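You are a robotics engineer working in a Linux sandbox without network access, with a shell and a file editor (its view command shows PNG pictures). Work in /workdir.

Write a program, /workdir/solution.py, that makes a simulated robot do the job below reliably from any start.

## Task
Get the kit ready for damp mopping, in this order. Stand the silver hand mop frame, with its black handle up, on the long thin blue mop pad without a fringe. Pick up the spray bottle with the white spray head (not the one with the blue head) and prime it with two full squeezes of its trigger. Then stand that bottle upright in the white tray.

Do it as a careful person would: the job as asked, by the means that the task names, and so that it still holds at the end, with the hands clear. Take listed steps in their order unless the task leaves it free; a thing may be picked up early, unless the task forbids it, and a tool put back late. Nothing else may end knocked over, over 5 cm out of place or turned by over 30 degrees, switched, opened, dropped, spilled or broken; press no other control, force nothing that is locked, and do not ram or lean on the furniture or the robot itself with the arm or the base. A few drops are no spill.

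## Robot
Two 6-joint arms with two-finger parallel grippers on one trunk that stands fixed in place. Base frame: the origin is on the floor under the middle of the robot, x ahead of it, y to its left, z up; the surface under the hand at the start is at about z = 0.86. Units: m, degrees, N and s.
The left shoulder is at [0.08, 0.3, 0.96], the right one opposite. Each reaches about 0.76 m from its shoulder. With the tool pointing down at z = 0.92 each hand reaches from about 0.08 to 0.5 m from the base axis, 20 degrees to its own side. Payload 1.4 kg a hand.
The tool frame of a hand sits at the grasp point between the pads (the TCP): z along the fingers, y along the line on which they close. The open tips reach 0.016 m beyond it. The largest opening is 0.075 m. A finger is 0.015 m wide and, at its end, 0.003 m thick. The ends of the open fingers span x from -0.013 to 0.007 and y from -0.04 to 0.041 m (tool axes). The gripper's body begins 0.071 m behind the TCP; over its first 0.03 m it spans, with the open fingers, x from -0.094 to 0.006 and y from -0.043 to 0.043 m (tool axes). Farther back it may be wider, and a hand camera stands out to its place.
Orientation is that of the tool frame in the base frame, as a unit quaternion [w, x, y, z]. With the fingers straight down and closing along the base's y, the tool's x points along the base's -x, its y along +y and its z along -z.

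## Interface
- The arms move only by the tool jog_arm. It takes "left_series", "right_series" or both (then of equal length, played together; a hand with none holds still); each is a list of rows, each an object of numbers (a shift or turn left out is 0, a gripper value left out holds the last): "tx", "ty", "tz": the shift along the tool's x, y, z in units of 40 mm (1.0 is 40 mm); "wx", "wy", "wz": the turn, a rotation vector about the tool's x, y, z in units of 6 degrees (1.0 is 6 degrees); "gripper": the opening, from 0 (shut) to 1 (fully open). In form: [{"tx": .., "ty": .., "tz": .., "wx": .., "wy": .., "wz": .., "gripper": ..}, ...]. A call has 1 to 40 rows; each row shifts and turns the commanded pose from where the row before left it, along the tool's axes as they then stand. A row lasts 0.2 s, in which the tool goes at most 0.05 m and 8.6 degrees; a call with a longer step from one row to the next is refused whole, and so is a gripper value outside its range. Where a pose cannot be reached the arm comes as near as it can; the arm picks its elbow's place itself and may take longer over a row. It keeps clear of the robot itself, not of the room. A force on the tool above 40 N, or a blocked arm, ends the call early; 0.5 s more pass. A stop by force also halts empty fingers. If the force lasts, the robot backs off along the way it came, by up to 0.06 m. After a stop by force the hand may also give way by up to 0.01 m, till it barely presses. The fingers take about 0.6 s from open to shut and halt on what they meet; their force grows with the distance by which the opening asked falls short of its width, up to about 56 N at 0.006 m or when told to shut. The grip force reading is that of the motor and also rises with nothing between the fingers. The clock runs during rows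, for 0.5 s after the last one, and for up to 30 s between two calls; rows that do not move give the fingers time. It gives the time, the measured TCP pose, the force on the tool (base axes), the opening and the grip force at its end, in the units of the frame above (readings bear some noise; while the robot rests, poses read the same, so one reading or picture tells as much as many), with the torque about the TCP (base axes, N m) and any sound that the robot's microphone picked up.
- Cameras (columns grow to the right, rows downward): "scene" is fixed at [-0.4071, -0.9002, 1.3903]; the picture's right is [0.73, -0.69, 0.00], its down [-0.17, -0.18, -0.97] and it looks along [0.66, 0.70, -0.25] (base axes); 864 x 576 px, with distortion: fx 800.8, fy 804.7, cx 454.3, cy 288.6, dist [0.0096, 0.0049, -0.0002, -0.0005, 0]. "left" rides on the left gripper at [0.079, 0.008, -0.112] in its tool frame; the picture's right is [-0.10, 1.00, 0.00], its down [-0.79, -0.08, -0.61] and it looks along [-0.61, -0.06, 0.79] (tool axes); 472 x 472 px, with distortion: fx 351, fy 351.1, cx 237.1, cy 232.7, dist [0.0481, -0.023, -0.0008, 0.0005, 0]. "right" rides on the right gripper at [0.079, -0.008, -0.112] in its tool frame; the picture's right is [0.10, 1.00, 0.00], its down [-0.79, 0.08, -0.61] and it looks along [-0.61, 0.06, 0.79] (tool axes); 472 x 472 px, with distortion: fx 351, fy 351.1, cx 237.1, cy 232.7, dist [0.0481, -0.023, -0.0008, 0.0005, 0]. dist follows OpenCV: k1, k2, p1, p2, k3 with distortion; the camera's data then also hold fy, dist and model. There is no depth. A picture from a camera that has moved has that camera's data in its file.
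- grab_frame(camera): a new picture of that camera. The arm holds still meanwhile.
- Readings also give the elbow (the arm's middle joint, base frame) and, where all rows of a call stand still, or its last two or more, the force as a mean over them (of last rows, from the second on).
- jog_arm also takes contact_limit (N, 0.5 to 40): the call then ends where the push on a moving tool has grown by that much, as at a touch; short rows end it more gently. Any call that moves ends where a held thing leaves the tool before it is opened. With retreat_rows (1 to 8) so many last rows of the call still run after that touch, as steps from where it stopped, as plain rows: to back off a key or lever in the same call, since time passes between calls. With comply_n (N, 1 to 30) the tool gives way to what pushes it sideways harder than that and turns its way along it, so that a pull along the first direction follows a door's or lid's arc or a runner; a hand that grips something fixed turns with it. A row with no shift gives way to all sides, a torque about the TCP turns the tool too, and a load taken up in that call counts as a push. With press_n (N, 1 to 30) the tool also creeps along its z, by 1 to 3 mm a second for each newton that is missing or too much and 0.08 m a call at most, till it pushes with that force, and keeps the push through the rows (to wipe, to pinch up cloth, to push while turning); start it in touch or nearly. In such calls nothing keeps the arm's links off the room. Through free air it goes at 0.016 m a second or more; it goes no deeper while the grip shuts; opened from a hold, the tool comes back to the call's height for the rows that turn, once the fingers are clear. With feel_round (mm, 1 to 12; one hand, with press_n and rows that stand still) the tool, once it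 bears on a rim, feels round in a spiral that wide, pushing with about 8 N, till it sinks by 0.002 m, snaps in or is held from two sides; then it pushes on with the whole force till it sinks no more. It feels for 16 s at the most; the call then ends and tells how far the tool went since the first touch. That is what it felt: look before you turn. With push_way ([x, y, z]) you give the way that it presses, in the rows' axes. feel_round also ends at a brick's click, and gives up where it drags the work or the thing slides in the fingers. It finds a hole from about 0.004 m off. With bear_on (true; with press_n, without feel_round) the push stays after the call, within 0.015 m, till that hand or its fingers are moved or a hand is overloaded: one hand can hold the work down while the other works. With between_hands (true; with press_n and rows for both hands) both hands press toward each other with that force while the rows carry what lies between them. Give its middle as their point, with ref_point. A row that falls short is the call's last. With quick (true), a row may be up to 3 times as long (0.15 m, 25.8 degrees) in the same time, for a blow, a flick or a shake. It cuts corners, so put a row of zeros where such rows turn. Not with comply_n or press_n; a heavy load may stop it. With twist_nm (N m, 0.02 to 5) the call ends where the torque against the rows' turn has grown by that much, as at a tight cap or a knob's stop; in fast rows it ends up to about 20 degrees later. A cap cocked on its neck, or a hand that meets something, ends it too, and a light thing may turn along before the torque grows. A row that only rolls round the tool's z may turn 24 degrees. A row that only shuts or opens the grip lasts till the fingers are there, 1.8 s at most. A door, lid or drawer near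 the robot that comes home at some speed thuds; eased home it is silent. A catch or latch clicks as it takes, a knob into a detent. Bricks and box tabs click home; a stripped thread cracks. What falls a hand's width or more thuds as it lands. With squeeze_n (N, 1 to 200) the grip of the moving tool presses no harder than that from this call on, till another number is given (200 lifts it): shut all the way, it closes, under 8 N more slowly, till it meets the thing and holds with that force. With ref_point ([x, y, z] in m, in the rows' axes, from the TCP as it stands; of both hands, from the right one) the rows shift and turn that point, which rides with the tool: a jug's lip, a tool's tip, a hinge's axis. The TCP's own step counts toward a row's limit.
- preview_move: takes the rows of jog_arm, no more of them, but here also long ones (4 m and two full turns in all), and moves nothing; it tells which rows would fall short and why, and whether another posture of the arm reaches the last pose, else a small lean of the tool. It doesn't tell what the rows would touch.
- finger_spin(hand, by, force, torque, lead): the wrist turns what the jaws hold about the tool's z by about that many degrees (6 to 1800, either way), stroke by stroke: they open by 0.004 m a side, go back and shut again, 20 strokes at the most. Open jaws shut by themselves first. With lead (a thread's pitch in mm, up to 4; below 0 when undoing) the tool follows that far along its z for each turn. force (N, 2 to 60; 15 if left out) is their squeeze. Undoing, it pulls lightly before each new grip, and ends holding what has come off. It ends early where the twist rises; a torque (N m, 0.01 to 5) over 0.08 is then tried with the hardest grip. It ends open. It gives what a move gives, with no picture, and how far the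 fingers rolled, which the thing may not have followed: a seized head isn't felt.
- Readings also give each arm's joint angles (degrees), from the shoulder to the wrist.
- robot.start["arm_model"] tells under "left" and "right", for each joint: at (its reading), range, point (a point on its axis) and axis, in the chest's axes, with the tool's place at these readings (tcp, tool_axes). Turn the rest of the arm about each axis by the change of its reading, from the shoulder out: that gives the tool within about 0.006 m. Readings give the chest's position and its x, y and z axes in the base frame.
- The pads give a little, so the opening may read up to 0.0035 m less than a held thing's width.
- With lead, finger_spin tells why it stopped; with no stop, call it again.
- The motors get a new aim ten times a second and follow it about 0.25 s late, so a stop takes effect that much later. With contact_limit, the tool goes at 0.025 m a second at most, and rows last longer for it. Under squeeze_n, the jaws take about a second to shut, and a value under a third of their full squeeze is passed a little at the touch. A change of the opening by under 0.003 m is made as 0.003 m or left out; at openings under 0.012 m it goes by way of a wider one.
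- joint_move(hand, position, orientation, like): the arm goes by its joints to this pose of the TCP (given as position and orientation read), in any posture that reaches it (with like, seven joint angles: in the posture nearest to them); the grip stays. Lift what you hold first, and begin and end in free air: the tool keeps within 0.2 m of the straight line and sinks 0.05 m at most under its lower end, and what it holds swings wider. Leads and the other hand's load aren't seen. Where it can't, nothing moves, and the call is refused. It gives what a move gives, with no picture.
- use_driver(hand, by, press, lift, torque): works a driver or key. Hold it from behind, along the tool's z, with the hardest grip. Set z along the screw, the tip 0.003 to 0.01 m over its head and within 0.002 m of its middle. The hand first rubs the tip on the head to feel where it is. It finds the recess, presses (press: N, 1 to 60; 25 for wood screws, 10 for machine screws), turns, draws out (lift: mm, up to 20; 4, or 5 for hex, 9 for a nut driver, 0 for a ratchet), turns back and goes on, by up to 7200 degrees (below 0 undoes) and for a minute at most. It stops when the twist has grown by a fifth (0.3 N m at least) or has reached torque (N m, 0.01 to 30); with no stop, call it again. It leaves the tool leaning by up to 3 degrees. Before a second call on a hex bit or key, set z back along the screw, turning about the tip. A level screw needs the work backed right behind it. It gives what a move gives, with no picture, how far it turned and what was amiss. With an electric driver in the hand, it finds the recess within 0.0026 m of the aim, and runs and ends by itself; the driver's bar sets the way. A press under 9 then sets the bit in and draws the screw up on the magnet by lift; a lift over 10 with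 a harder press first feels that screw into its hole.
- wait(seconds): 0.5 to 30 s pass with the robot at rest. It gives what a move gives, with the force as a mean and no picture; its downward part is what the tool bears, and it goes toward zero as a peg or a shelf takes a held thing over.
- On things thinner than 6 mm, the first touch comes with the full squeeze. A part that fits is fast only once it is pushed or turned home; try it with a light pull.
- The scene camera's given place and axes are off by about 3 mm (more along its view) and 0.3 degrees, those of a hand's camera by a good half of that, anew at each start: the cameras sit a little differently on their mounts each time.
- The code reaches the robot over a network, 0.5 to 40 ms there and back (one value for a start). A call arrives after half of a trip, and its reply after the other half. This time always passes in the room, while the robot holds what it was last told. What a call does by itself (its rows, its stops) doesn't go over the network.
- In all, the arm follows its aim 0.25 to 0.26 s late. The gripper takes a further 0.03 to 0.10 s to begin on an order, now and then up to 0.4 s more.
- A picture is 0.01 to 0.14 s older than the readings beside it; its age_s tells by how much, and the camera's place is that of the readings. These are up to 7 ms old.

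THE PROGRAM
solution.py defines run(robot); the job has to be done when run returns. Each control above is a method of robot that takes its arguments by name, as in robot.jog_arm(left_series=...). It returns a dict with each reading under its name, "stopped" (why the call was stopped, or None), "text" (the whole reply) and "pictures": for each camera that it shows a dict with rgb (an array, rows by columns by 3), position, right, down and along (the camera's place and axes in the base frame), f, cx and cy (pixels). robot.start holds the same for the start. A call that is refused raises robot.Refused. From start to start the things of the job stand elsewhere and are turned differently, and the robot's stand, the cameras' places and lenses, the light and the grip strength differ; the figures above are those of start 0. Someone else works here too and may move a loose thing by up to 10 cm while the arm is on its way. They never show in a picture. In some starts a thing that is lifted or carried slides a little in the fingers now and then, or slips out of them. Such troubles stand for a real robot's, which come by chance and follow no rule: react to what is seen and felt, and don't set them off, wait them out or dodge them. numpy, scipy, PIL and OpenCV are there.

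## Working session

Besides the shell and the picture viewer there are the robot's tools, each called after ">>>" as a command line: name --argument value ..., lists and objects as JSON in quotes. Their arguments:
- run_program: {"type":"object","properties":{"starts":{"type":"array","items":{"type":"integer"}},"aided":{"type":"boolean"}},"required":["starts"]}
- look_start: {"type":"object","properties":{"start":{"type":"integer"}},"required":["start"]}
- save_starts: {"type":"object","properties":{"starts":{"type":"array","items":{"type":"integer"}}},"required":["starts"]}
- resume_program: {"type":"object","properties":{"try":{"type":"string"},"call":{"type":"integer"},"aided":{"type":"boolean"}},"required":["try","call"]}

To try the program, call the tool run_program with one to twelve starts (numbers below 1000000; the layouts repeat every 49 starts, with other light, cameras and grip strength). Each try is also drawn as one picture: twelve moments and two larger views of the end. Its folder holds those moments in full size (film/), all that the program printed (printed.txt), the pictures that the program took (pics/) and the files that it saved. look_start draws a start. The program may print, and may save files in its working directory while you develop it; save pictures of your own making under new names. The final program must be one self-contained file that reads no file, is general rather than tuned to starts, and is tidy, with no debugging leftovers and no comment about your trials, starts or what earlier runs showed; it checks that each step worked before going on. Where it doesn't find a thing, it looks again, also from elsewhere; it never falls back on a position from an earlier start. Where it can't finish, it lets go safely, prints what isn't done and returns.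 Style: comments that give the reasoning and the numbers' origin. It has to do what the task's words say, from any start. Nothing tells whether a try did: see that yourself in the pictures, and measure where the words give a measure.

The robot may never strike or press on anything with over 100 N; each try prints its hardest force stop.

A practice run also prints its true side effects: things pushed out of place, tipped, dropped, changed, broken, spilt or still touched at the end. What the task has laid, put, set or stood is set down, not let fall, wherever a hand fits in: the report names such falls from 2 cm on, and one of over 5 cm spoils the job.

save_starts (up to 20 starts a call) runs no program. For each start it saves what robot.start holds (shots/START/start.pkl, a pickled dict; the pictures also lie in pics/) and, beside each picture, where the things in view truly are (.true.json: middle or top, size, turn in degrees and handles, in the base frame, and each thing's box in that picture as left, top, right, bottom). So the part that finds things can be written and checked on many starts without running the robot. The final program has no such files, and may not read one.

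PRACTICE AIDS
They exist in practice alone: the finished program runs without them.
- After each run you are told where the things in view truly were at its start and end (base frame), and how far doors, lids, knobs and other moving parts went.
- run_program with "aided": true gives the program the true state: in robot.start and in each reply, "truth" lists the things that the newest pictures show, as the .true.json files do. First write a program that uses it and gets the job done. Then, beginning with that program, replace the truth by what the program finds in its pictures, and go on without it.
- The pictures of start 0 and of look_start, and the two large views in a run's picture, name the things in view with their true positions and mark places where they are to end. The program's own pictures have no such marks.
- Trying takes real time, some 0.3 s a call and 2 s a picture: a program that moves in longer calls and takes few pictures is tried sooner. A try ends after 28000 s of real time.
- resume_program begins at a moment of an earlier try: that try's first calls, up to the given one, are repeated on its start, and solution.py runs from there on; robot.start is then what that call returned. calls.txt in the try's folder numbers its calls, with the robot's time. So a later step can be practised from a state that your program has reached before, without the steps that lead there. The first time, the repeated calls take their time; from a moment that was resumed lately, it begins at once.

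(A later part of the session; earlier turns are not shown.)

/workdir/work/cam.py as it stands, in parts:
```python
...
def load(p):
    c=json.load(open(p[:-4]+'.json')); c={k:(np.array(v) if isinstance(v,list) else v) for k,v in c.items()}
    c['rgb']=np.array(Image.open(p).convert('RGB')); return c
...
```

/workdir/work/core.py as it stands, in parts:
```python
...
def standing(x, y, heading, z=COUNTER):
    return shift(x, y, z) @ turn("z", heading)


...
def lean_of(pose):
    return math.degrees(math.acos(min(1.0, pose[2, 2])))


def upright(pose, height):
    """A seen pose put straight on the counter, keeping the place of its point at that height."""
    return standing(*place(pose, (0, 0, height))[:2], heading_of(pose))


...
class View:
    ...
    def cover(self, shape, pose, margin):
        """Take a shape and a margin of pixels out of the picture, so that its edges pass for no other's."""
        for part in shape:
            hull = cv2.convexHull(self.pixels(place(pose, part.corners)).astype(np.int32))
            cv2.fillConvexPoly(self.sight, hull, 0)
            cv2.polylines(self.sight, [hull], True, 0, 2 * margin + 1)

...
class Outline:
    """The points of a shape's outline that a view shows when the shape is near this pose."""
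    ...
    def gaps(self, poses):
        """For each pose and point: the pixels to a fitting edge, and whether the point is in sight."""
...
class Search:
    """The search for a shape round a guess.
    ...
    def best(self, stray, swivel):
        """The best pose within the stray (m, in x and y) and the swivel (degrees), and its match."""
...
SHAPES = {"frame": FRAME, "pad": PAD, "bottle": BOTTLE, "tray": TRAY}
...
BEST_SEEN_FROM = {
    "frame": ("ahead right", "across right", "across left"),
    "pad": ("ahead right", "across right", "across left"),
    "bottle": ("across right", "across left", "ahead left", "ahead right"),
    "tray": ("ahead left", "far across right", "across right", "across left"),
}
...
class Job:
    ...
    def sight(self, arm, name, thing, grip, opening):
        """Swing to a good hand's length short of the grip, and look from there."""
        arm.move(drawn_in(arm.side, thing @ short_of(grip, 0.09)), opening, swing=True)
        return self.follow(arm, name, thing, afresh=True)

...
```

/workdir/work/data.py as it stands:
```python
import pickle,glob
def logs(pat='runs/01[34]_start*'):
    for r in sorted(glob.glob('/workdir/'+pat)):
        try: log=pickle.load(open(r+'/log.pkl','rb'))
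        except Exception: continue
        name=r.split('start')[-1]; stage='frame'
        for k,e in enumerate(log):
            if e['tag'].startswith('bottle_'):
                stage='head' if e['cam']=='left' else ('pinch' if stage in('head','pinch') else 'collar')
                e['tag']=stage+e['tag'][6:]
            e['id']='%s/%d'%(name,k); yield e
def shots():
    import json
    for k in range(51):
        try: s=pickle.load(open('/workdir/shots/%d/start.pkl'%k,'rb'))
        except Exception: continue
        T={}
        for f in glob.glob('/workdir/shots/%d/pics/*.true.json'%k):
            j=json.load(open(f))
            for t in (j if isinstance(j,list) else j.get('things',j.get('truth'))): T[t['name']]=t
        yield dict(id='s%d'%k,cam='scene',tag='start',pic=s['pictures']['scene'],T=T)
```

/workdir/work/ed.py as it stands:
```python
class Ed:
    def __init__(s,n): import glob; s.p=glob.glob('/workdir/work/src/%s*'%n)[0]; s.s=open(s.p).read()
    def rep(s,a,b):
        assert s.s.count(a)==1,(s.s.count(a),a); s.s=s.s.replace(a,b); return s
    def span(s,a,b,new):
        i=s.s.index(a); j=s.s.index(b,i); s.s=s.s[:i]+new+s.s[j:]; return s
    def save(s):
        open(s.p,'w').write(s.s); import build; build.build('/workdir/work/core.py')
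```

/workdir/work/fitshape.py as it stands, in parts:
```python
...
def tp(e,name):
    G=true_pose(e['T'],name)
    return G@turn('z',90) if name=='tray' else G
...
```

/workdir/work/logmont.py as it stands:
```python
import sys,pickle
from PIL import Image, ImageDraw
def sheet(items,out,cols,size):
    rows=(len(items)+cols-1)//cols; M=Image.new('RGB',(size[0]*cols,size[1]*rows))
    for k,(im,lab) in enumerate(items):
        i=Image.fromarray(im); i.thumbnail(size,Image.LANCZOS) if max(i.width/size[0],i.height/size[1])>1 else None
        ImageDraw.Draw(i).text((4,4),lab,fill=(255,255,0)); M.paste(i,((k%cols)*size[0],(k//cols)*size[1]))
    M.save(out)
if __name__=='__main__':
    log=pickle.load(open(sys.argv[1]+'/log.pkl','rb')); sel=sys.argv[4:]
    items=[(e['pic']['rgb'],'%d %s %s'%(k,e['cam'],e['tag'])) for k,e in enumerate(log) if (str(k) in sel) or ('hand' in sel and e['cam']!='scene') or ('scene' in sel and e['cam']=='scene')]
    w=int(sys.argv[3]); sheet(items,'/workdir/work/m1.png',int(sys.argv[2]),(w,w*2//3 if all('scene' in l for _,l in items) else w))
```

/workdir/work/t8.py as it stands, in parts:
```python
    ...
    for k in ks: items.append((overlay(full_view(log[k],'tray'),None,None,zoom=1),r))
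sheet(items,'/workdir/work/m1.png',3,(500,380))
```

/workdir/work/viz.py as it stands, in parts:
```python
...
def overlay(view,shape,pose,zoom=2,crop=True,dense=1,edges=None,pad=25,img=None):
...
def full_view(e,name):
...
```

>>> run_program --starts '[32,33,44,45,46,47,48,3,9,18,25,38]' --aided true

```text
start 32: the program ran to its end; ended at 26 s after 15 calls; force stops 0; side effects: none; picture: runs/024_start32/film.png
truly, at the start (base frame, m): hand mop frame middle [0.447, -0.329, 0.902], turned -87.0 degrees; damp mop pad middle [0.6, -0.36, 0.865], its own corners [[0.539, -0.161, 0.865], [0.526, -0.554, 0.865], [0.661, -0.559, 0.865], [0.674, -0.166, 0.865]], 100% lying open; disinfectant spray bottle middle [0.55, -0.04, 0.975], turned -90.0 degrees; trigger middle [0.55, -0.003, 1.094], turned to -0.0 degrees (shut 0.0, open 20.0); soaking tray middle [0.521, 0.257, 0.895], turned 0.0 degrees; glove drawer middle [0.54, -0.607, 0.719], slid to 0.0 (shut 0.0, open 0.4); pad drawer middle [0.54, 0.507, 0.719], slid to 0.0 (shut 0.0, open 0.4); high absorbency mop pad middle [0.75, 0.22, 0.871], its own corners [[0.673, 0.417, 0.871], [0.687, 0.018, 0.871], [0.827, 0.023, 0.871], [0.813, 0.422, 0.871]], 100% lying open; brush drawer middle [0.54, -0.05, 0.719], slid to 0.0 (shut 0.0, open 0.4)
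truly, at the end (base frame, m): hand mop frame middle [0.447, -0.329, 0.902], turned -87.0 degrees; damp mop pad middle [0.6, -0.36, 0.865], its own corners [[0.539, -0.161, 0.865], [0.526, -0.554, 0.865], [0.661, -0.559, 0.865], [0.674, -0.166, 0.865]], 100% lying open; disinfectant spray bottle middle [0.55, -0.04, 0.975], turned -90.0 degrees; trigger middle [0.55, -0.003, 1.094], turned to -0.0 degrees (shut 0.0, open 20.0); soaking tray middle [0.521, 0.257, 0.895], turned 0.0 degrees
truly, parts that move: trigger turns from 0 (shut) to 20 (open) degrees: -0 at the start, -0 to -0 on the way, -0 at the end; glove drawer slides from 0 (shut) to 400 (open) mm: 0 at the start, 0 to 0 on the way, 0 at the end; pad drawer slides from 0 (shut) to 400 (open) mm: 0 at the start, 0 to 0 on the way, 0 at the end; brush drawer slides from 0 (shut) to 400 (open) mm: 0 at the start, 0 to 0 on the way, 0 at the end

start 33: the program ran to its end; ended at 27 s after 15 calls; force stops 0; side effects: none; picture: runs/024_start33/film.png
truly, at the start (base frame, m): hand mop frame middle [0.418, -0.442, 0.902], turned -89.0 degrees; damp mop pad middle [0.6, -0.36, 0.865], its own corners [[0.539, -0.161, 0.865], [0.526, -0.554, 0.865], [0.661, -0.559, 0.865], [0.674, -0.166, 0.865]], 100% lying open; disinfectant spray bottle middle [0.55, -0.04, 0.975], turned -90.0 degrees; trigger middle [0.55, -0.003, 1.094], turned to -0.0 degrees (shut 0.0, open 20.0); soaking tray middle [0.434, 0.227, 0.895], turned 178.0 degrees; pad drawer middle [0.54, 0.507, 0.719], slid to 0.0 (shut 0.0, open 0.4); glove drawer middle [0.54, -0.607, 0.719], slid to 0.0 (shut 0.0, open 0.4); high absorbency mop pad middle [0.75, 0.22, 0.871], its own corners [[0.673, 0.417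, 0.871], [0.687, 0.018, 0.871], [0.827, 0.023, 0.871], [0.813, 0.422, 0.871]], 100% lying open; brush drawer middle [0.54, -0.05, 0.719], slid to 0.0 (shut 0.0, open 0.4); spray head middle [0.55, -0.029, 1.011], turned -90.0 degrees
truly, at the end (base frame, m): hand mop frame middle [0.418, -0.442, 0.902], turned -89.0 degrees; damp mop pad middle [0.6, -0.36, 0.865], its own corners [[0.539, -0.161, 0.865], [0.526, -0.554, 0.865], [0.661, -0.559, 0.865], [0.674, -0.166, 0.865]], 100% lying open; disinfectant spray bottle middle [0.55, -0.04, 0.975], turned -90.0 degrees; trigger middle [0.55, -0.003, 1.094], turned to -0.0 degrees (shut 0.0, open 20.0); soaking tray middle [0.434, 0.227, 0.895], turned 178.0 degrees
truly, parts that move: trigger turns from 0 (shut) to 20 (open) degrees: -0 at the start, -0 to -0 on the way, -0 at the end; pad drawer slides from 0 (shut) to 400 (open) mm: 0 at the start, 0 to 0 on the way, 0 at the end; glove drawer slides from 0 (shut) to 400 (open) mm: 0 at the start, 0 to 0 on the way, 0 at the end; brush drawer slides from 0 (shut) to 400 (open) mm: 0 at the start, 0 to 0 on the way, 0 at the end

start 44: the program ran to its end; ended at 25 s after 15 calls; force stops 0; side effects: none; picture: runs/024_start44/film.png
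truly, at the start (base frame, m): hand mop frame middle [0.441, -0.284, 0.902], turned 83.0 degrees; damp mop pad middle [0.65, -0.31, 0.865], its own corners [[0.589, -0.111, 0.865], [0.576, -0.504, 0.865], [0.711, -0.509, 0.865], [0.724, -0.116, 0.865]], 100% lying open; disinfectant spray bottle middle [0.6, 0.01, 0.975], turned -90.0 degrees; trigger middle [0.6, 0.047, 1.094], turned to -0.0 degrees (shut 0.0, open 20.0); soaking tray middle [0.552, 0.312, 0.895], turned 177.0 degrees; glove drawer middle [0.59, -0.557, 0.719], slid to 0.0 (shut 0.0, open 0.4); pad drawer middle [0.59, 0.557, 0.719], slid to 0.0 (shut 0.0, open 0.4); brush drawer middle [0.59, 0.0, 0.719], slid to 0.0 (shut 0.0, open 0.4)
truly, at the end (base frame, m): hand mop frame middle [0.441, -0.284, 0.902], turned 83.0 degrees; damp mop pad middle [0.65, -0.31, 0.865], its own corners [[0.589, -0.111, 0.865], [0.576, -0.504, 0.865], [0.711, -0.509, 0.865], [0.724, -0.116, 0.865]], 100% lying open; disinfectant spray bottle middle [0.6, 0.01, 0.975], turned -90.0 degrees; trigger middle [0.6, 0.047, 1.094], turned to -0.0 degrees (shut 0.0, open 20.0); soaking tray middle [0.552, 0.312, 0.895], turned 177.0 degrees
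truly, parts that move: trigger turns from 0 (shut) to 20 (open) degrees: -0 at the start, -0 to -0 on the way, -0 at the end; glove drawer slides from 0 (shut) to 400 (open) mm: 0 at the start, 0 to 0 on the way, 0 at the end; pad drawer slides from 0 (shut) to 400 (open) mm: 0 at the start, 0 to 0 on the way, 0 at the end; brush drawer slides from 0 (shut) to 400 (open) mm: 0 at the start, 0 to 0 on the way, 0 at the end

start 45: the program ran to its end; ended at 26 s after 15 calls; force stops 0; side effects: none; picture: runs/024_start45/film.png
truly, at the start (base frame, m): hand mop frame middle [0.501, -0.271, 0.902], turned 84.0 degrees; damp mop pad middle [0.65, -0.21, 0.865], its own corners [[0.589, -0.011, 0.865], [0.576, -0.404, 0.865], [0.711, -0.409, 0.865], [0.724, -0.016, 0.865]], 100% lying open; disinfectant spray bottle middle [0.6, 0.11, 0.975], turned -90.0 degrees; trigger middle [0.6, 0.147, 1.094], turned to -0.0 degrees (shut 0.0, open 20.0); soaking tray middle [0.551, 0.425, 0.895], turned 13.0 degrees; glove drawer middle [0.59, -0.457, 0.719], slid to 0.0 (shut 0.0, open 0.4); brush drawer middle [0.59, 0.1, 0.719], slid to 0.0 (shut 0.0, open 0.4); spray head middle [0.6, 0.121, 1.011], turned -90.0 degrees
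truly, at the end (base frame, m): hand mop frame middle [0.501, -0.271, 0.902], turned 84.0 degrees; damp mop pad middle [0.65, -0.21, 0.865], its own corners [[0.589, -0.011, 0.865], [0.576, -0.404, 0.865], [0.711, -0.409, 0.865], [0.724, -0.016, 0.865]], 100% lying open; disinfectant spray bottle middle [0.6, 0.11, 0.975], turned -90.0 degrees; trigger middle [0.6, 0.147, 1.094], turned to -0.0 degrees (shut 0.0, open 20.0); soaking tray middle [0.551, 0.425, 0.895], turned 13.0 degrees
truly, parts that move: trigger turns from 0 (shut) to 20 (open) degrees: -0 at the start, -0 to -0 on the way, -0 at the end; glove drawer slides from 0 (shut) to 400 (open) mm: 0 at the start, 0 to 0 on the way, 0 at the end; brush drawer slides from 0 (shut) to 400 (open) mm: 0 at the start, 0 to 0 on the way, 0 at the end

start 46: the program ran to its end; ended at 25 s after 15 calls; force stops 0; side effects: none; picture: runs/024_start46/film.png
truly, at the start (base frame, m): hand mop frame middle [0.477, -0.278, 0.902], turned -97.0 degrees; damp mop pad middle [0.65, -0.31, 0.865], its own corners [[0.589, -0.111, 0.865], [0.576, -0.504, 0.865], [0.711, -0.509, 0.865], [0.724, -0.116, 0.865]], 100% lying open; disinfectant spray bottle middle [0.6, 0.01, 0.975], turned -90.0 degrees; trigger middle [0.6, 0.047, 1.094], turned to -0.0 degrees (shut 0.0, open 20.0); soaking tray middle [0.544, 0.363, 0.895], turned 180.0 degrees; glove drawer middle [0.59, -0.557, 0.719], slid to 0.0 (shut 0.0, open 0.4); pad drawer middle [0.59, 0.557, 0.719], slid to 0.0 (shut 0.0, open 0.4); brush drawer middle [0.59, 0.0, 0.719], slid to 0.0 (shut 0.0, open 0.4)
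truly, at the end (base frame, m): hand mop frame middle [0.477, -0.278, 0.902], turned -97.0 degrees; damp mop pad middle [0.65, -0.31, 0.865], its own corners [[0.589, -0.111, 0.865], [0.576, -0.504, 0.865], [0.711, -0.509, 0.865], [0.724, -0.116, 0.865]], 100% lying open; disinfectant spray bottle middle [0.6, 0.01, 0.975], turned -90.0 degrees; trigger middle [0.6, 0.047, 1.094], turned to -0.0 degrees (shut 0.0, open 20.0); soaking tray middle [0.544, 0.363, 0.895], turned 180.0 degrees
truly, parts that move: trigger turns from 0 (shut) to 20 (open) degrees: -0 at the start, -0 to -0 on the way, -0 at the end; glove drawer slides from 0 (shut) to 400 (open) mm: 0 at the start, 0 to 0 on the way, 0 at the end; pad drawer slides from 0 (shut) to 400 (open) mm: 0 at the start, 0 to 0 on the way, 0 at the end; brush drawer slides from 0 (shut) to 400 (open) mm: 0 at the start, 0 to 0 on the way, 0 at the end

start 47: the program ran to its end; ended at 26 s after 15 calls; force stops 0; side effects: none; picture: runs/024_start47/film.png
truly, at the start (base frame, m): hand mop frame middle [0.441, -0.227, 0.902], turned 92.0 degrees; damp mop pad middle [0.6, -0.21, 0.865], its own corners [[0.539, -0.011, 0.865], [0.526, -0.404, 0.865], [0.661, -0.409, 0.865], [0.674, -0.016, 0.865]], 100% lying open; disinfectant spray bottle middle [0.55, 0.11, 0.975], turned -90.0 degrees; trigger middle [0.55, 0.147, 1.094], turned to -0.0 degrees (shut 0.0, open 20.0); soaking tray middle [0.5, 0.436, 0.895], turned 10.0 degrees; glove drawer middle [0.54, -0.457, 0.719], slid to 0.0 (shut 0.0, open 0.4); brush drawer middle [0.54, 0.1, 0.719], slid to 0.0 (shut 0.0, open 0.4); spray head middle [0.55, 0.121, 1.011], turned -90.0 degrees; high absorbency mop pad middle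 [0.75, 0.37, 0.871], its own corners [[0.673, 0.567, 0.871], [0.687, 0.168, 0.871], [0.827, 0.173, 0.871], [0.813, 0.572, 0.871]], 100% lying open
truly, at the end (base frame, m): hand mop frame middle [0.441, -0.227, 0.902], turned 92.0 degrees; damp mop pad middle [0.6, -0.21, 0.865], its own corners [[0.539, -0.011, 0.865], [0.526, -0.404, 0.865], [0.661, -0.409, 0.865], [0.674, -0.016, 0.865]], 100% lying open; disinfectant spray bottle middle [0.55, 0.11, 0.975], turned -90.0 degrees; trigger middle [0.55, 0.147, 1.094], turned to -0.0 degrees (shut 0.0, open 20.0); soaking tray middle [0.5, 0.436, 0.895], turned 10.0 degrees; spray head middle [0.55, 0.121, 1.011], turned -90.0 degrees
truly, parts that move: trigger turns from 0 (shut) to 20 (open) degrees: -0 at the start, -0 to -0 on the way, -0 at the end; glove drawer slides from 0 (shut) to 400 (open) mm: 0 at the start, 0 to 0 on the way, 0 at the end; brush drawer slides from 0 (shut) to 400 (open) mm: 0 at the start, 0 to 0 on the way, 0 at the end

start 48: the program ran to its end; ended at 26 s after 15 calls; force stops 0; side effects: none; picture: runs/024_start48/film.png
truly, at the start (base frame, m): hand mop frame middle [0.453, -0.189, 0.902], turned 95.0 degrees; damp mop pad middle [0.6, -0.21, 0.865], its own corners [[0.539, -0.011, 0.865], [0.526, -0.404, 0.865], [0.661, -0.409, 0.865], [0.674, -0.016, 0.865]], 100% lying open; disinfectant spray bottle middle [0.55, 0.11, 0.975], turned -90.0 degrees; trigger middle [0.55, 0.147, 1.094], turned to -0.0 degrees (shut 0.0, open 20.0); soaking tray middle [0.444, 0.476, 0.895], turned -10.0 degrees; brush drawer middle [0.54, 0.1, 0.719], slid to 0.0 (shut 0.0, open 0.4); glove drawer middle [0.54, -0.457, 0.719], slid to 0.0 (shut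 0.0, open 0.4); spray head middle [0.55, 0.121, 1.011], turned -90.0 degrees; high absorbency mop pad middle [0.75, 0.37, 0.871], its own corners [[0.673, 0.567, 0.871], [0.687, 0.168, 0.871], [0.827, 0.173, 0.871], [0.813, 0.572, 0.871]], 100% lying open
truly, at the end (base frame, m): hand mop frame middle [0.453, -0.189, 0.902], turned 95.0 degrees; damp mop pad middle [0.6, -0.21, 0.865], its own corners [[0.539, -0.011, 0.865], [0.526, -0.404, 0.865], [0.661, -0.409, 0.865], [0.674, -0.016, 0.865]], 100% lying open; disinfectant spray bottle middle [0.55, 0.11, 0.975], turned -90.0 degrees; trigger middle [0.55, 0.147, 1.094], turned to -0.0 degrees (shut 0.0, open 20.0); soaking tray middle [0.444, 0.476, 0.895], turned -10.0 degrees; spray head middle [0.55, 0.121, 1.011], turned -90.0 degrees
truly, parts that move: trigger turns from 0 (shut) to 20 (open) degrees: -0 at the start, -0 to -0 on the way, -0 at the end; brush drawer slides from 0 (shut) to 400 (open) mm: 0 at the start, 0 to 0 on the way, 0 at the end; glove drawer slides from 0 (shut) to 400 (open) mm: 0 at the start, 0 to 0 on the way, 0 at the end

start 3: the program ran to its end; ended at 27 s after 15 calls; force stops 0; side effects: none; picture: runs/024_start3/film.png
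truly, at the start (base frame, m): hand mop frame middle [0.389, -0.468, 0.902], turned 83.0 degrees; damp mop pad middle [0.6, -0.36, 0.865], its own corners [[0.539, -0.161, 0.865], [0.526, -0.554, 0.865], [0.661, -0.559, 0.865], [0.674, -0.166, 0.865]], 100% lying open; disinfectant spray bottle middle [0.55, -0.04, 0.975], turned -90.0 degrees; trigger middle [0.55, -0.003, 1.094], turned to -0.0 degrees (shut 0.0, open 20.0); soaking tray middle [0.514, 0.296, 0.895], turned 180.0 degrees; glove drawer middle [0.54, -0.607, 0.719], slid to 0.0 (shut 0.0, open 0.4); pad drawer middle [0.54, 0.507, 0.719], slid to 0.0 (shut 0.0, open 0.4); high absorbency mop pad middle [0.75, 0.22, 0.871], its own corners [[0.673, 0.417, 0.871], [0.687, 0.018, 0.871], [0.827, 0.023, 0.871], [0.813, 0.422, 0.871]], 100% lying open
truly, at the end (base frame, m): hand mop frame middle [0.389, -0.468, 0.902], turned 83.0 degrees; damp mop pad middle [0.6, -0.36, 0.865], its own corners [[0.539, -0.161, 0.865], [0.526, -0.554, 0.865], [0.661, -0.559, 0.865], [0.674, -0.166, 0.865]], 100% lying open; disinfectant spray bottle middle [0.55, -0.04, 0.975], turned -90.0 degrees; trigger middle [0.55, -0.003, 1.094], turned to -0.0 degrees (shut 0.0, open 20.0); soaking tray middle [0.514, 0.296, 0.895], turned 180.0 degrees
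truly, parts that move: trigger turns from 0 (shut) to 20 (open) degrees: -0 at the start, -0 to -0 on the way, -0 at the end; glove drawer slides from 0 (shut) to 400 (open) mm: 0 at the start, 0 to 0 on the way, 0 at the end; pad drawer slides from 0 (shut) to 400 (open) mm: 0 at the start, 0 to 0 on the way, 0 at the end

start 9: the program ran to its end; ended at 26 s after 15 calls; force stops 0; side effects: none; picture: runs/024_start9/film.png
truly, at the start (base frame, m): hand mop frame middle [0.426, -0.235, 0.902], turned 99.0 degrees; damp mop pad middle [0.6, -0.26, 0.865], its own corners [[0.539, -0.061, 0.865], [0.526, -0.454, 0.865], [0.661, -0.459, 0.865], [0.674, -0.066, 0.865]], 100% lying open; disinfectant spray bottle middle [0.55, 0.06, 0.975], turned -90.0 degrees; trigger middle [0.55, 0.097, 1.094], turned to -0.0 degrees (shut 0.0, open 20.0); soaking tray middle [0.469, 0.354, 0.895], turned 16.0 degrees; brush drawer middle [0.54, 0.05, 0.719], slid to 0.0 (shut 0.0, open 0.4); high absorbency mop pad middle [0.75, 0.32, 0.871], its own corners [[0.673, 0.517, 0.871], [0.687, 0.118, 0.871], [0.827, 0.123, 0.871], [0.813, 0.522, 0.871]], 100% lying open; glove drawer middle [0.54, -0.507, 0.719], slid to 0.0 (shut 0.0, open 0.4); spray head middle [0.55, 0.071, 1.011], turned -90.0 degrees
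truly, at the end (base frame, m): hand mop frame middle [0.426, -0.235, 0.902], turned 99.0 degrees; damp mop pad middle [0.6, -0.26, 0.865], its own corners [[0.539, -0.061, 0.865], [0.526, -0.454, 0.865], [0.661, -0.459, 0.865], [0.674, -0.066, 0.865]], 100% lying open; disinfectant spray bottle middle [0.55, 0.06, 0.975], turned -90.0 degrees; trigger middle [0.55, 0.097, 1.094], turned to -0.0 degrees (shut 0.0, open 20.0); soaking tray middle [0.469, 0.354, 0.895], turned 16.0 degrees
truly, parts that move: trigger turns from 0 (shut) to 20 (open) degrees: -0 at the start, -0 to -0 on the way, -0 at the end; brush drawer slides from 0 (shut) to 400 (open) mm: 0 at the start, 0 to 0 on the way, 0 at the end; glove drawer slides from 0 (shut) to 400 (open) mm: 0 at the start, 0 to 0 on the way, 0 at the end

start 18: the program ran to its end; ended at 26 s after 15 calls; force stops 0; side effects: none; picture: runs/024_start18/film.png
truly, at the start (base frame, m): hand mop frame middle [0.449, -0.334, 0.902], turned 81.0 degrees; damp mop pad middle [0.65, -0.31, 0.865], its own corners [[0.589, -0.111, 0.865], [0.576, -0.504, 0.865], [0.711, -0.509, 0.865], [0.724, -0.116, 0.865]], 100% lying open; disinfectant spray bottle middle [0.6, 0.01, 0.975], turned -90.0 degrees; trigger middle [0.6, 0.047, 1.094], turned to -0.0 degrees (shut 0.0, open 20.0); soaking tray middle [0.55, 0.28, 0.895], turned 0.0 degrees; glove drawer middle [0.59, -0.557, 0.719], slid to 0.0 (shut 0.0, open 0.4); pad drawer middle [0.59, 0.557, 0.719], slid to 0.0 (shut 0.0, open 0.4); brush drawer middle [0.59, 0.0, 0.719], slid to 0.0 (shut 0.0, open 0.4)
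truly, at the end (base frame, m): hand mop frame middle [0.449, -0.334, 0.902], turned 81.0 degrees; damp mop pad middle [0.65, -0.31, 0.865], its own corners [[0.589, -0.111, 0.865], [0.576, -0.504, 0.865], [0.711, -0.509, 0.865], [0.724, -0.116, 0.865]], 100% lying open; disinfectant spray bottle middle [0.6, 0.01, 0.975], turned -90.0 degrees; trigger middle [0.6, 0.047, 1.094], turned to -0.0 degrees (shut 0.0, open 20.0); soaking tray middle [0.55, 0.28, 0.895], turned 0.0 degrees
truly, parts that move: trigger turns from 0 (shut) to 20 (open) degrees: -0 at the start, -0 to -0 on the way, -0 at the end; glove drawer slides from 0 (shut) to 400 (open) mm: 0 at the start, 0 to 0 on the way, 0 at the end; pad drawer slides from 0 (shut) to 400 (open) mm: 0 at the start, 0 to 0 on the way, 0 at the end; brush drawer slides from 0 (shut) to 400 (open) mm: 0 at the start, 0 to 0 on the way, 0 at the end

start 25: the program ran to its end; ended at 28 s after 15 calls; force stops 0; side effects: none; picture: runs/024_start25/film.png
truly, at the start (base frame, m): hand mop frame middle [0.44, -0.26, 0.902], turned -90.0 degrees; damp mop pad middle [0.6, -0.26, 0.865], its own corners [[0.539, -0.061, 0.865], [0.526, -0.454, 0.865], [0.661, -0.459, 0.865], [0.674, -0.066, 0.865]], 100% lying open; disinfectant spray bottle middle [0.55, 0.06, 0.975], turned -90.0 degrees; trigger middle [0.55, 0.097, 1.094], turned to -0.0 degrees (shut 0.0, open 20.0); soaking tray middle [0.476, 0.389, 0.895], turned -167.0 degrees; high absorbency mop pad middle [0.75, 0.32, 0.871], its own corners [[0.673, 0.517, 0.871], [0.687, 0.118, 0.871], [0.827, 0.123, 0.871], [0.813, 0.522, 0.871]], 100% lying open; glove drawer middle [0.54, -0.507, 0.719], slid to 0.0 (shut 0.0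, open 0.4); spray head middle [0.55, 0.071, 1.011], turned -90.0 degrees
truly, at the end (base frame, m): hand mop frame middle [0.44, -0.26, 0.902], turned -90.0 degrees; damp mop pad middle [0.6, -0.26, 0.865], its own corners [[0.539, -0.061, 0.865], [0.526, -0.454, 0.865], [0.661, -0.459, 0.865], [0.674, -0.066, 0.865]], 100% lying open; disinfectant spray bottle middle [0.55, 0.06, 0.975], turned -90.0 degrees; trigger middle [0.55, 0.097, 1.094], turned to -0.0 degrees (shut 0.0, open 20.0); soaking tray middle [0.476, 0.389, 0.895], turned -167.0 degrees
truly, parts that move: trigger turns from 0 (shut) to 20 (open) degrees: -0 at the start, -0 to -0 on the way, -0 at the end; glove drawer slides from 0 (shut) to 400 (open) mm: 0 at the start, 0 to 0 on the way, 0 at the end

start 38: the program ran to its end; ended at 27 s after 15 calls; force stops 0; side effects: none; picture: runs/024_start38/film.png
truly, at the start (base frame, m): hand mop frame middle [0.432, -0.337, 0.902], turned 101.0 degrees; damp mop pad middle [0.6, -0.31, 0.865], its own corners [[0.539, -0.111, 0.865], [0.526, -0.504, 0.865], [0.661, -0.509, 0.865], [0.674, -0.116, 0.865]], 100% lying open; disinfectant spray bottle middle [0.55, 0.01, 0.975], turned -90.0 degrees; trigger middle [0.55, 0.047, 1.094], turned to -0.0 degrees (shut 0.0, open 20.0); soaking tray middle [0.469, 0.307, 0.895], turned -10.0 degrees; glove drawer middle [0.54, -0.557, 0.719], slid to 0.0 (shut 0.0, open 0.4); pad drawer middle [0.54, 0.557, 0.719], slid to 0.0 (shut 0.0, open 0.4); high absorbency mop pad middle [0.75, 0.27, 0.871], its own corners [[0.673, 0.467, 0.871], [0.687, 0.068, 0.871], [0.827, 0.073, 0.871], [0.813, 0.472, 0.871]], 100% lying open; brush drawer middle [0.54, 0.0, 0.719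], slid to 0.0 (shut 0.0, open 0.4); spray head middle [0.55, 0.021, 1.011], turned -90.0 degrees
truly, at the end (base frame, m): hand mop frame middle [0.432, -0.337, 0.902], turned 101.0 degrees; damp mop pad middle [0.6, -0.31, 0.865], its own corners [[0.539, -0.111, 0.865], [0.526, -0.504, 0.865], [0.661, -0.509, 0.865], [0.674, -0.116, 0.865]], 100% lying open; disinfectant spray bottle middle [0.55, 0.01, 0.975], turned -90.0 degrees; trigger middle [0.55, 0.047, 1.094], turned to -0.0 degrees (shut 0.0, open 20.0); soaking tray middle [0.469, 0.307, 0.895], turned -10.0 degrees
truly, parts that move: trigger turns from 0 (shut) to 20 (open) degrees: -0 at the start, -0 to -0 on the way, -0 at the end; glove drawer slides from 0 (shut) to 400 (open) mm: 0 at the start, 0 to 0 on the way, 0 at the end; pad drawer slides from 0 (shut) to 400 (open) mm: 0 at the start, 0 to 0 on the way, 0 at the end; brush drawer slides from 0 (shut) to 400 (open) mm: 0 at the start, 0 to 0 on the way, 0 at the end
```

```bash
cd /workdir; cat > solution.py <<'E'
import sys; sys.path.insert(0,'/workdir/work')
import devrun
def run(robot): devrun.run(robot)
E
cat > work/t9.py <<'E'
import sys; sys.path.insert(0,'/workdir/work')
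import core,numpy as np,pickle,time,glob
from viz import *
from fitshape import tp
from multiprocessing import Pool
cv2.setNumThreads(1)
names=sys.argv[1].split(',')
KEYS=['scene','ahead left','across left','ahead right','across right','far across right']
def one(r):
    log=pickle.load(open(r+'/log.pkl','rb')); out=[]
    for key,e in zip(KEYS,log):
        for n in names:
            if key!='scene' and key not in core.BEST_SEEN_FROM[n]: continue
            e['T']=log[-1]['T']; e['early']=True
            v=full_view(e,n); G=tp(e,n); t=time.process_time()
            def share(Q):
                o=core.Outline(v,core.SHAPES[n],Q); return o.gaps(Q[None])[1].mean()
            mid,stray,sw=core.standing(.55,0,90),(.25,.65),90
            if n=='bottle':
                Q,_=core.Search(v,core.BOTTLE,mid).best(stray,10); mid,stray,sw=core.upright(Q,core.COLLAR),.025,180
            Q,m=core.Search(v,core.SHAPES[n],mid).best(stray,sw); t=time.process_time()-t
            Qt,mt=core.Search(v,core.SHAPES[n],G).best(.02,4)
            d=np.linalg.norm((Q-G)[:2,3])
            out.append((r.split('start')[-1],key,n,m,share(Q),d,mt,share(Qt),t,Q[:2,3].round(2)))
    return out
if __name__=='__main__':
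    R=sum(Pool(2).map(one,sorted(glob.glob('/workdir/runs/024_start*'))),[])
    for n in names:
      for key in KEYS:
        L=[r for r in R if r[1]==key and r[2]==n]
        if L: print(n,key,'t %.1f'%np.mean([r[8] for r in L]),'\n   ok',' '.join('%.2f/%.0f'%(r[3],100*r[4]) for r in L if r[5]<.07),'\n   BAD',' | '.join('%s %.2f/%.0f true %.2f/%.0f'%(r[0],r[3],100*r[4],r[6],100*r[7]) for r in L if r[5]>=.07))
E
OMP_NUM_THREADS=1 python3 work/t9.py tray,bottle,frame,pad
```

```text
tray scene t 2.1 
   ok 0.52/100 0.51/100 0.64/82 0.50/52 0.45/40 0.66/100 0.44/100 0.59/100 0.46/100 0.47/100 0.53/100 0.69/100 
   BAD 
tray ahead left t 3.5 
   ok 0.62/85 0.53/76 0.56/78 0.49/77 0.55/85 0.61/79 0.59/71 0.60/86 0.50/57 0.50/82 
   BAD 33 0.36/77 true 0.46/73 | 48 0.29/70 true 0.48/54
tray across left t 4.6 
   ok 0.56/38 0.50/53 0.57/39 
   BAD 18 0.37/40 true 0.54/46 | 25 0.49/54 true 0.42/22 | 32 0.40/36 true 0.53/45 | 38 0.46/50 true 0.47/33 | 45 0.38/86 true 0.47/18 | 46 0.37/49 true 0.47/27 | 47 0.38/73 true 0.21/15 | 48 0.35/87 true 0.33/8 | 9 0.39/44 true 0.47/31
tray across right t 4.7 
   ok 0.58/73 0.53/61 0.55/79 0.57/83 0.50/76 0.55/77 0.51/65 0.53/50 0.47/51 0.55/61 
   BAD 46 0.40/42 true 0.54/52 | 48 0.46/64 true 0.44/22
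tray far across right t 5.7 
   ok 0.59/94 0.60/98 0.58/100 0.54/92 0.58/92 0.61/86 0.58/87 0.54/78 0.52/60 0.58/90 
   BAD 25 0.45/100 true 0.55/92 | 45 0.31/100 true 0.57/84
bottle scene t 1.7 
   ok 0.57/100 0.55/100 0.49/100 0.54/87 0.51/85 0.51/100 0.52/100 0.45/100 0.54/100 0.56/100 0.57/100 0.43/100 
   BAD 
bottle ahead left t 1.7 
   ok 0.58/32 0.51/25 0.53/29 0.47/24 0.47/25 0.46/28 0.42/25 0.46/20 0.49/28 
   BAD 18 0.45/20 true 0.43/31 | 3 0.53/26 true 0.45/19 | 33 0.40/15 true 0.34/15
bottle across left t 1.9 
   ok 0.54/100 0.58/93 0.58/98 0.53/100 0.49/100 0.59/100 0.56/97 0.53/99 0.51/39 0.58/48 0.57/83 
   BAD 45 0.59/100 true 0.50/32
bottle ahead right t 1.8 
   ok 0.49/26 0.51/22 0.49/35 0.57/36 0.42/27 0.54/29 0.46/23 0.50/22 
   BAD 45 0.47/19 true 0.42/14 | 46 0.46/23 true 0.46/20 | 47 0.30/22 true 0.41/13 | 48 0.40/13 true 0.34/11
bottle across right t 1.9 
   ok 0.62/100 0.58/100 0.59/100 0.59/100 0.63/100 0.61/100 0.60/86 0.55/87 0.58/85 0.59/100 0.56/74 0.59/100 
   BAD 
frame scene t 2.9 
   ok 0.47/100 0.51/91 0.39/100 0.50/91 0.51/100 0.41/100 0.44/100 0.48/100 0.54/96 0.63/100 0.52/100 
   BAD 45 0.32/100 true 0.29/100
frame across left t 5.4 
   ok 0.59/100 0.61/80 0.59/100 0.60/90 0.56/100 0.64/88 0.60/57 0.58/80 0.55/55 0.58/68 0.52/100 
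   BAD 18 0.60/84 true 0.63/84
frame ahead right t 4.3 
   ok 0.52/93 0.55/100 0.52/63 0.59/100 0.49/83 0.56/96 0.55/100 0.59/97 0.57/98 0.56/95 0.53/77 0.55/91 
   BAD 
frame across right t 5.1 
   ok 0.54/37 0.59/53 0.63/56 0.50/56 0.57/60 0.62/66 0.59/82 0.57/66 
   BAD 3 0.25/67 true 0.00/1 | 32 0.23/87 true 0.50/29 | 33 0.22/78 true 0.00/4 | 38 0.24/83 true 0.46/21
pad scene t 1.7 
   ok 0.67/72 0.64/68 0.58/100 0.53/83 0.45/84 0.74/100 0.61/68 0.74/100 0.63/68 0.67/72 0.69/77 0.65/100 
   BAD 
pad across left t 3.7 
   ok 0.55/82 0.50/49 0.48/49 0.62/78 0.60/61 0.65/78 0.60/67 0.69/74 0.66/69 0.61/70 
   BAD 18 0.66/92 true 0.67/92 | 32 0.58/26 true 0.47/59
pad ahead right t 2.8 
   ok 0.65/70 0.51/84 0.66/90 0.51/88 0.67/81 0.57/84 0.64/56 0.50/79 0.51/66 0.60/79 
   BAD 45 0.57/70 true 0.52/66 | 46 0.63/61 true 0.58/68
pad across right t 3.5 
   ok 0.62/49 0.49/58 0.56/39 0.46/40 0.56/41 0.60/47 0.60/47 0.54/64 0.51/51 0.58/71 0.48/71 0.60/57 
   BAD 
```

```bash
cd /workdir; cat > work/t10.py <<'E'
import sys; sys.path.insert(0,'/workdir/work')
import core,numpy as np,pickle
from viz import *
from fitshape import tp
KEYS=['scene','ahead left','across left','ahead right','across right','far across right']
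items=[]
for s,key,n in [(33,'scene','tray'),(33,'ahead left','tray'),(25,'across left','tray'),(48,'across right','tray'),(25,'far across right','tray'),(45,'far across right','tray'),(45,'across left','bottle'),(45,'scene','frame'),(38,'across left','tray')]:
    log=pickle.load(open('/workdir/runs/024_start%d/log.pkl'%s,'rb')); e=log[KEYS.index(key)]; e['T']=log[-1]['T']; e['early']=True
    v=full_view(e,n)
    mid,stray,sw=core.standing(.55,0,90),(.25,.65),90
    if n=='bottle':
        Q,_=core.Search(v,core.BOTTLE,mid).best(stray,10); mid,stray,sw=core.upright(Q,core.COLLAR),.025,180
    Q,m=core.Search(v,core.SHAPES[n],mid).best(stray,sw)
    print(s,key,Q[:3,3].round(3),tp(e,n)[:3,3].round(3),core.lean_of(Q))
    items.append((overlay(v,core.SHAPES[n],Q,zoom=1,crop=False),'%d %s %.2f'%(s,key,m)))
sheet(items,'/workdir/work/m1.png',3,(560,472))
E
OMP_NUM_THREADS=1 python3 work/t10.py
```

```text
33 scene [0.435 0.232 0.862] [0.434 0.227 0.86 ] 0.15461831257385736
33 ahead left [0.811 0.252 0.877] [0.434 0.227 0.86 ] 1.82354711273812
25 across left [ 0.467 -0.559  0.817] [0.476 0.389 0.86 ] 5.05374156390965
48 across right [0.533 0.687 0.771] [0.444 0.476 0.86 ] 5.60689770755164
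25 far across right [ 0.295 -0.616  0.86 ] [0.476 0.389 0.86 ] 0.0008175104462733541
45 far across right [ 0.343 -0.599  0.86 ] [0.551 0.425 0.86 ] 0.001804928172776591
45 across left [ 1.063 -0.528  0.847] [0.6  0.11 0.86] 3.3792991408232305
45 scene [ 0.413 -0.641  0.865] [ 0.501 -0.271  0.86 ] 0.15193835593604477
38 across left [ 0.515 -0.652  0.817] [0.469 0.307 0.86 ] 4.010556817358146
```

View /workdir/work/m1.png

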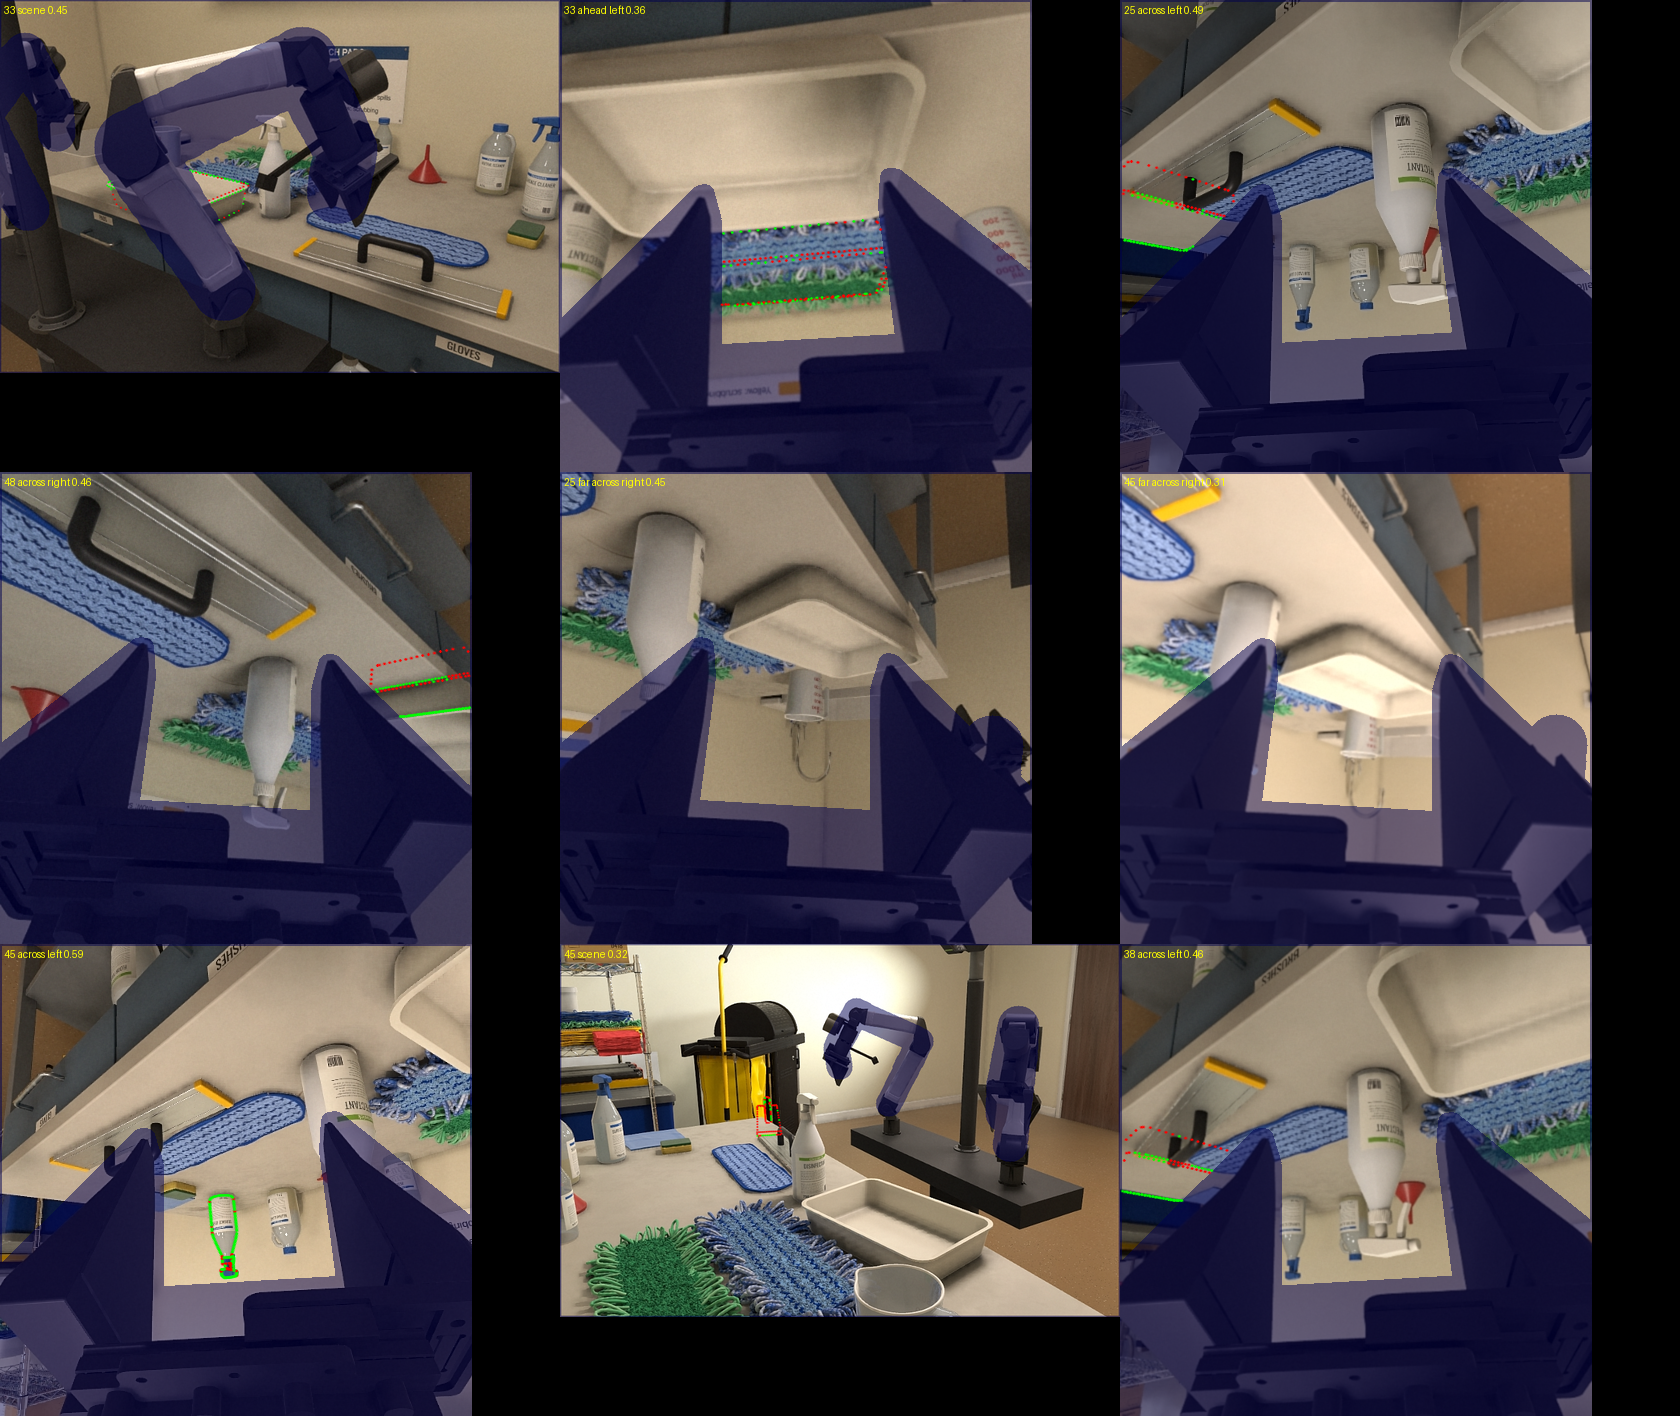

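```bash
cd /workdir/work; python3 - <<'E'
from ed import Ed
Ed('30').rep('''        return (points - self.eye) @ self.axes[2]
''','''        """How far points lie before the lens; those behind it are out of any sight."""
        depths = (points - self.eye) @ self.axes[2]
        return np.where(depths > 0, depths, np.inf)
''').rep('''            if depth > radius:
''','''            if radius < depth < np.inf:
''').save()
E
cat > t11.py <<'E'
import sys; sys.path.insert(0,'/workdir/work')
import core,numpy as np,pickle,time,glob,data
from viz import *
from fitshape import tp
from multiprocessing import Pool
cv2.setNumThreads(1)
AREA={'frame':((.52,-.3),(.22,.35)),'pad':((.57,-.3),(.22,.35)),'bottle':((.55,.05),(.22,.5)),'tray':((.5,.3),(.22,.32))}
def glob_(v,n):
    (x,y),stray=AREA[n]; mid,sw=core.standing(x,y,90),90
    if n=='bottle':
        Q,_=core.Search(v,core.BOTTLE,mid).best(stray,10); mid,stray,sw=core.upright(Q,core.COLLAR),.025,180
    Q,m=core.Search(v,core.SHAPES[n],mid).best(stray,sw)
    return Q,m,core.Outline(v,core.SHAPES[n],Q).gaps(Q[None])[1].mean()
def one(r):
    log=pickle.load(open(r+'/log.pkl','rb')); out=[]
    e=[e for e in log if e['cam']=='scene'][0]; e['early']=True
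    for n in core.SHAPES:
        try: G=tp(e,n)
        except KeyError: continue
        v=full_view(e,n); Q,m,s=glob_(v,n); d=np.linalg.norm((Q-G)[:2,3])
        v.cover(core.SHAPES[n],G,5); Q2,m2,s2=glob_(v,n)
        out.append((r.split('start')[-1],n,m,s,d,m2,s2,Q2[:2,3].round(2)))
    return out
if __name__=='__main__':
    R=sum(Pool(2).map(one,sorted(glob.glob('/workdir/runs/02[0-4]_start*'))),[])
    for n in core.SHAPES:
        L=[r for r in R if r[1]==n]
        print(n,'\n   ok lowest',' '.join('%s:%.2f/%.0f'%(r[0],r[2],100*r[3]) for r in sorted(L,key=lambda r:r[2])[:10] if r[4]<.03),'max d %.3f'%max(r[4] for r in L if r[4]<.03),'\n   BAD',[(r[0],round(r[2],2),round(r[4],2)) for r in L if r[4]>=.03],
         '\n   false',' '.join('%s:%.2f/%.0f%s'%(r[0],r[5],100*r[6],r[7]) for r in sorted(L,key=lambda r:-r[5])[:8]))
E
time OMP_NUM_THREADS=1 python3 t11.py
```

```text
frame 
   ok lowest 24:0.29/100 14:0.31/100 10:0.32/100 39:0.32/100 20:0.32/100 1:0.33/100 22:0.33/100 max d 0.021 
   BAD [('26', np.float64(0.34), np.float64(0.44)), ('34', np.float64(0.3), np.float64(0.04)), ('45', np.float64(0.31), np.float64(0.39))] 
   false 42:0.39/75[ 0.31 -0.51] 8:0.38/77[ 0.34 -0.61] 22:0.35/74[ 0.22 -0.6 ] 26:0.34/76[ 0.33 -0.65] 45:0.33/76[ 0.36 -0.68] 1:0.32/57[ 0.42 -0.47] 23:0.31/86[ 0.27 -0.78] 20:0.29/79[ 0.3  -0.67]
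pad 
   ok lowest 33:0.45/84 33:0.45/84 32:0.53/83 32:0.53/82 28:0.54/100 27:0.55/100 3:0.58/100 29:0.58/100 3:0.58/100 1:0.59/100 max d 0.021 
   BAD [] 
   false 28:0.58/28[ 0.67 -0.42] 15:0.50/24[ 0.6  -0.26] 40:0.42/26[ 0.61 -0.27] 48:0.40/22[ 0.59 -0.21] 36:0.40/16[ 0.66 -0.32] 45:0.39/25[ 0.65 -0.18] 32:0.38/43[ 0.81 -0.01] 33:0.38/43[ 0.8  -0.01]
bottle 
   ok lowest 10:0.43/100 9:0.43/100 9:0.43/100 5:0.44/100 29:0.44/100 28:0.44/100 8:0.46/100 39:0.47/100 23:0.47/100 max d 0.030 
   BAD [('45', np.float64(0.45), np.float64(0.03))] 
   false 34:0.46/30[0.55 0.03] 19:0.44/20[0.52 0.16] 18:0.42/22[0.59 0.06] 18:0.40/23[0.59 0.06] 18:0.40/23[0.59 0.06] 43:0.38/100[0.29 0.26] 45:0.34/100[ 0.48 -0.48] 15:0.33/100[0.31 0.35]
tray 
   ok lowest 19:0.41/100 15:0.41/100 33:0.43/39 44:0.44/100 33:0.45/40 30:0.46/100 46:0.46/100 47:0.47/100 37:0.47/94 11:0.48/100 max d 0.023 
   BAD [] 
   false 19:0.51/35[0.51 0.6 ] 18:0.50/25[0.53 0.39] 18:0.50/25[0.53 0.39] 18:0.50/25[0.53 0.38] 2:0.44/63[0.51 0.55] 36:0.43/40[0.7  0.45] 44:0.43/36[0.68 0.43] 37:0.42/18[0.61 0.47]
real	5m5.783s
user	9m41.640s
sys	0m7.228s
```

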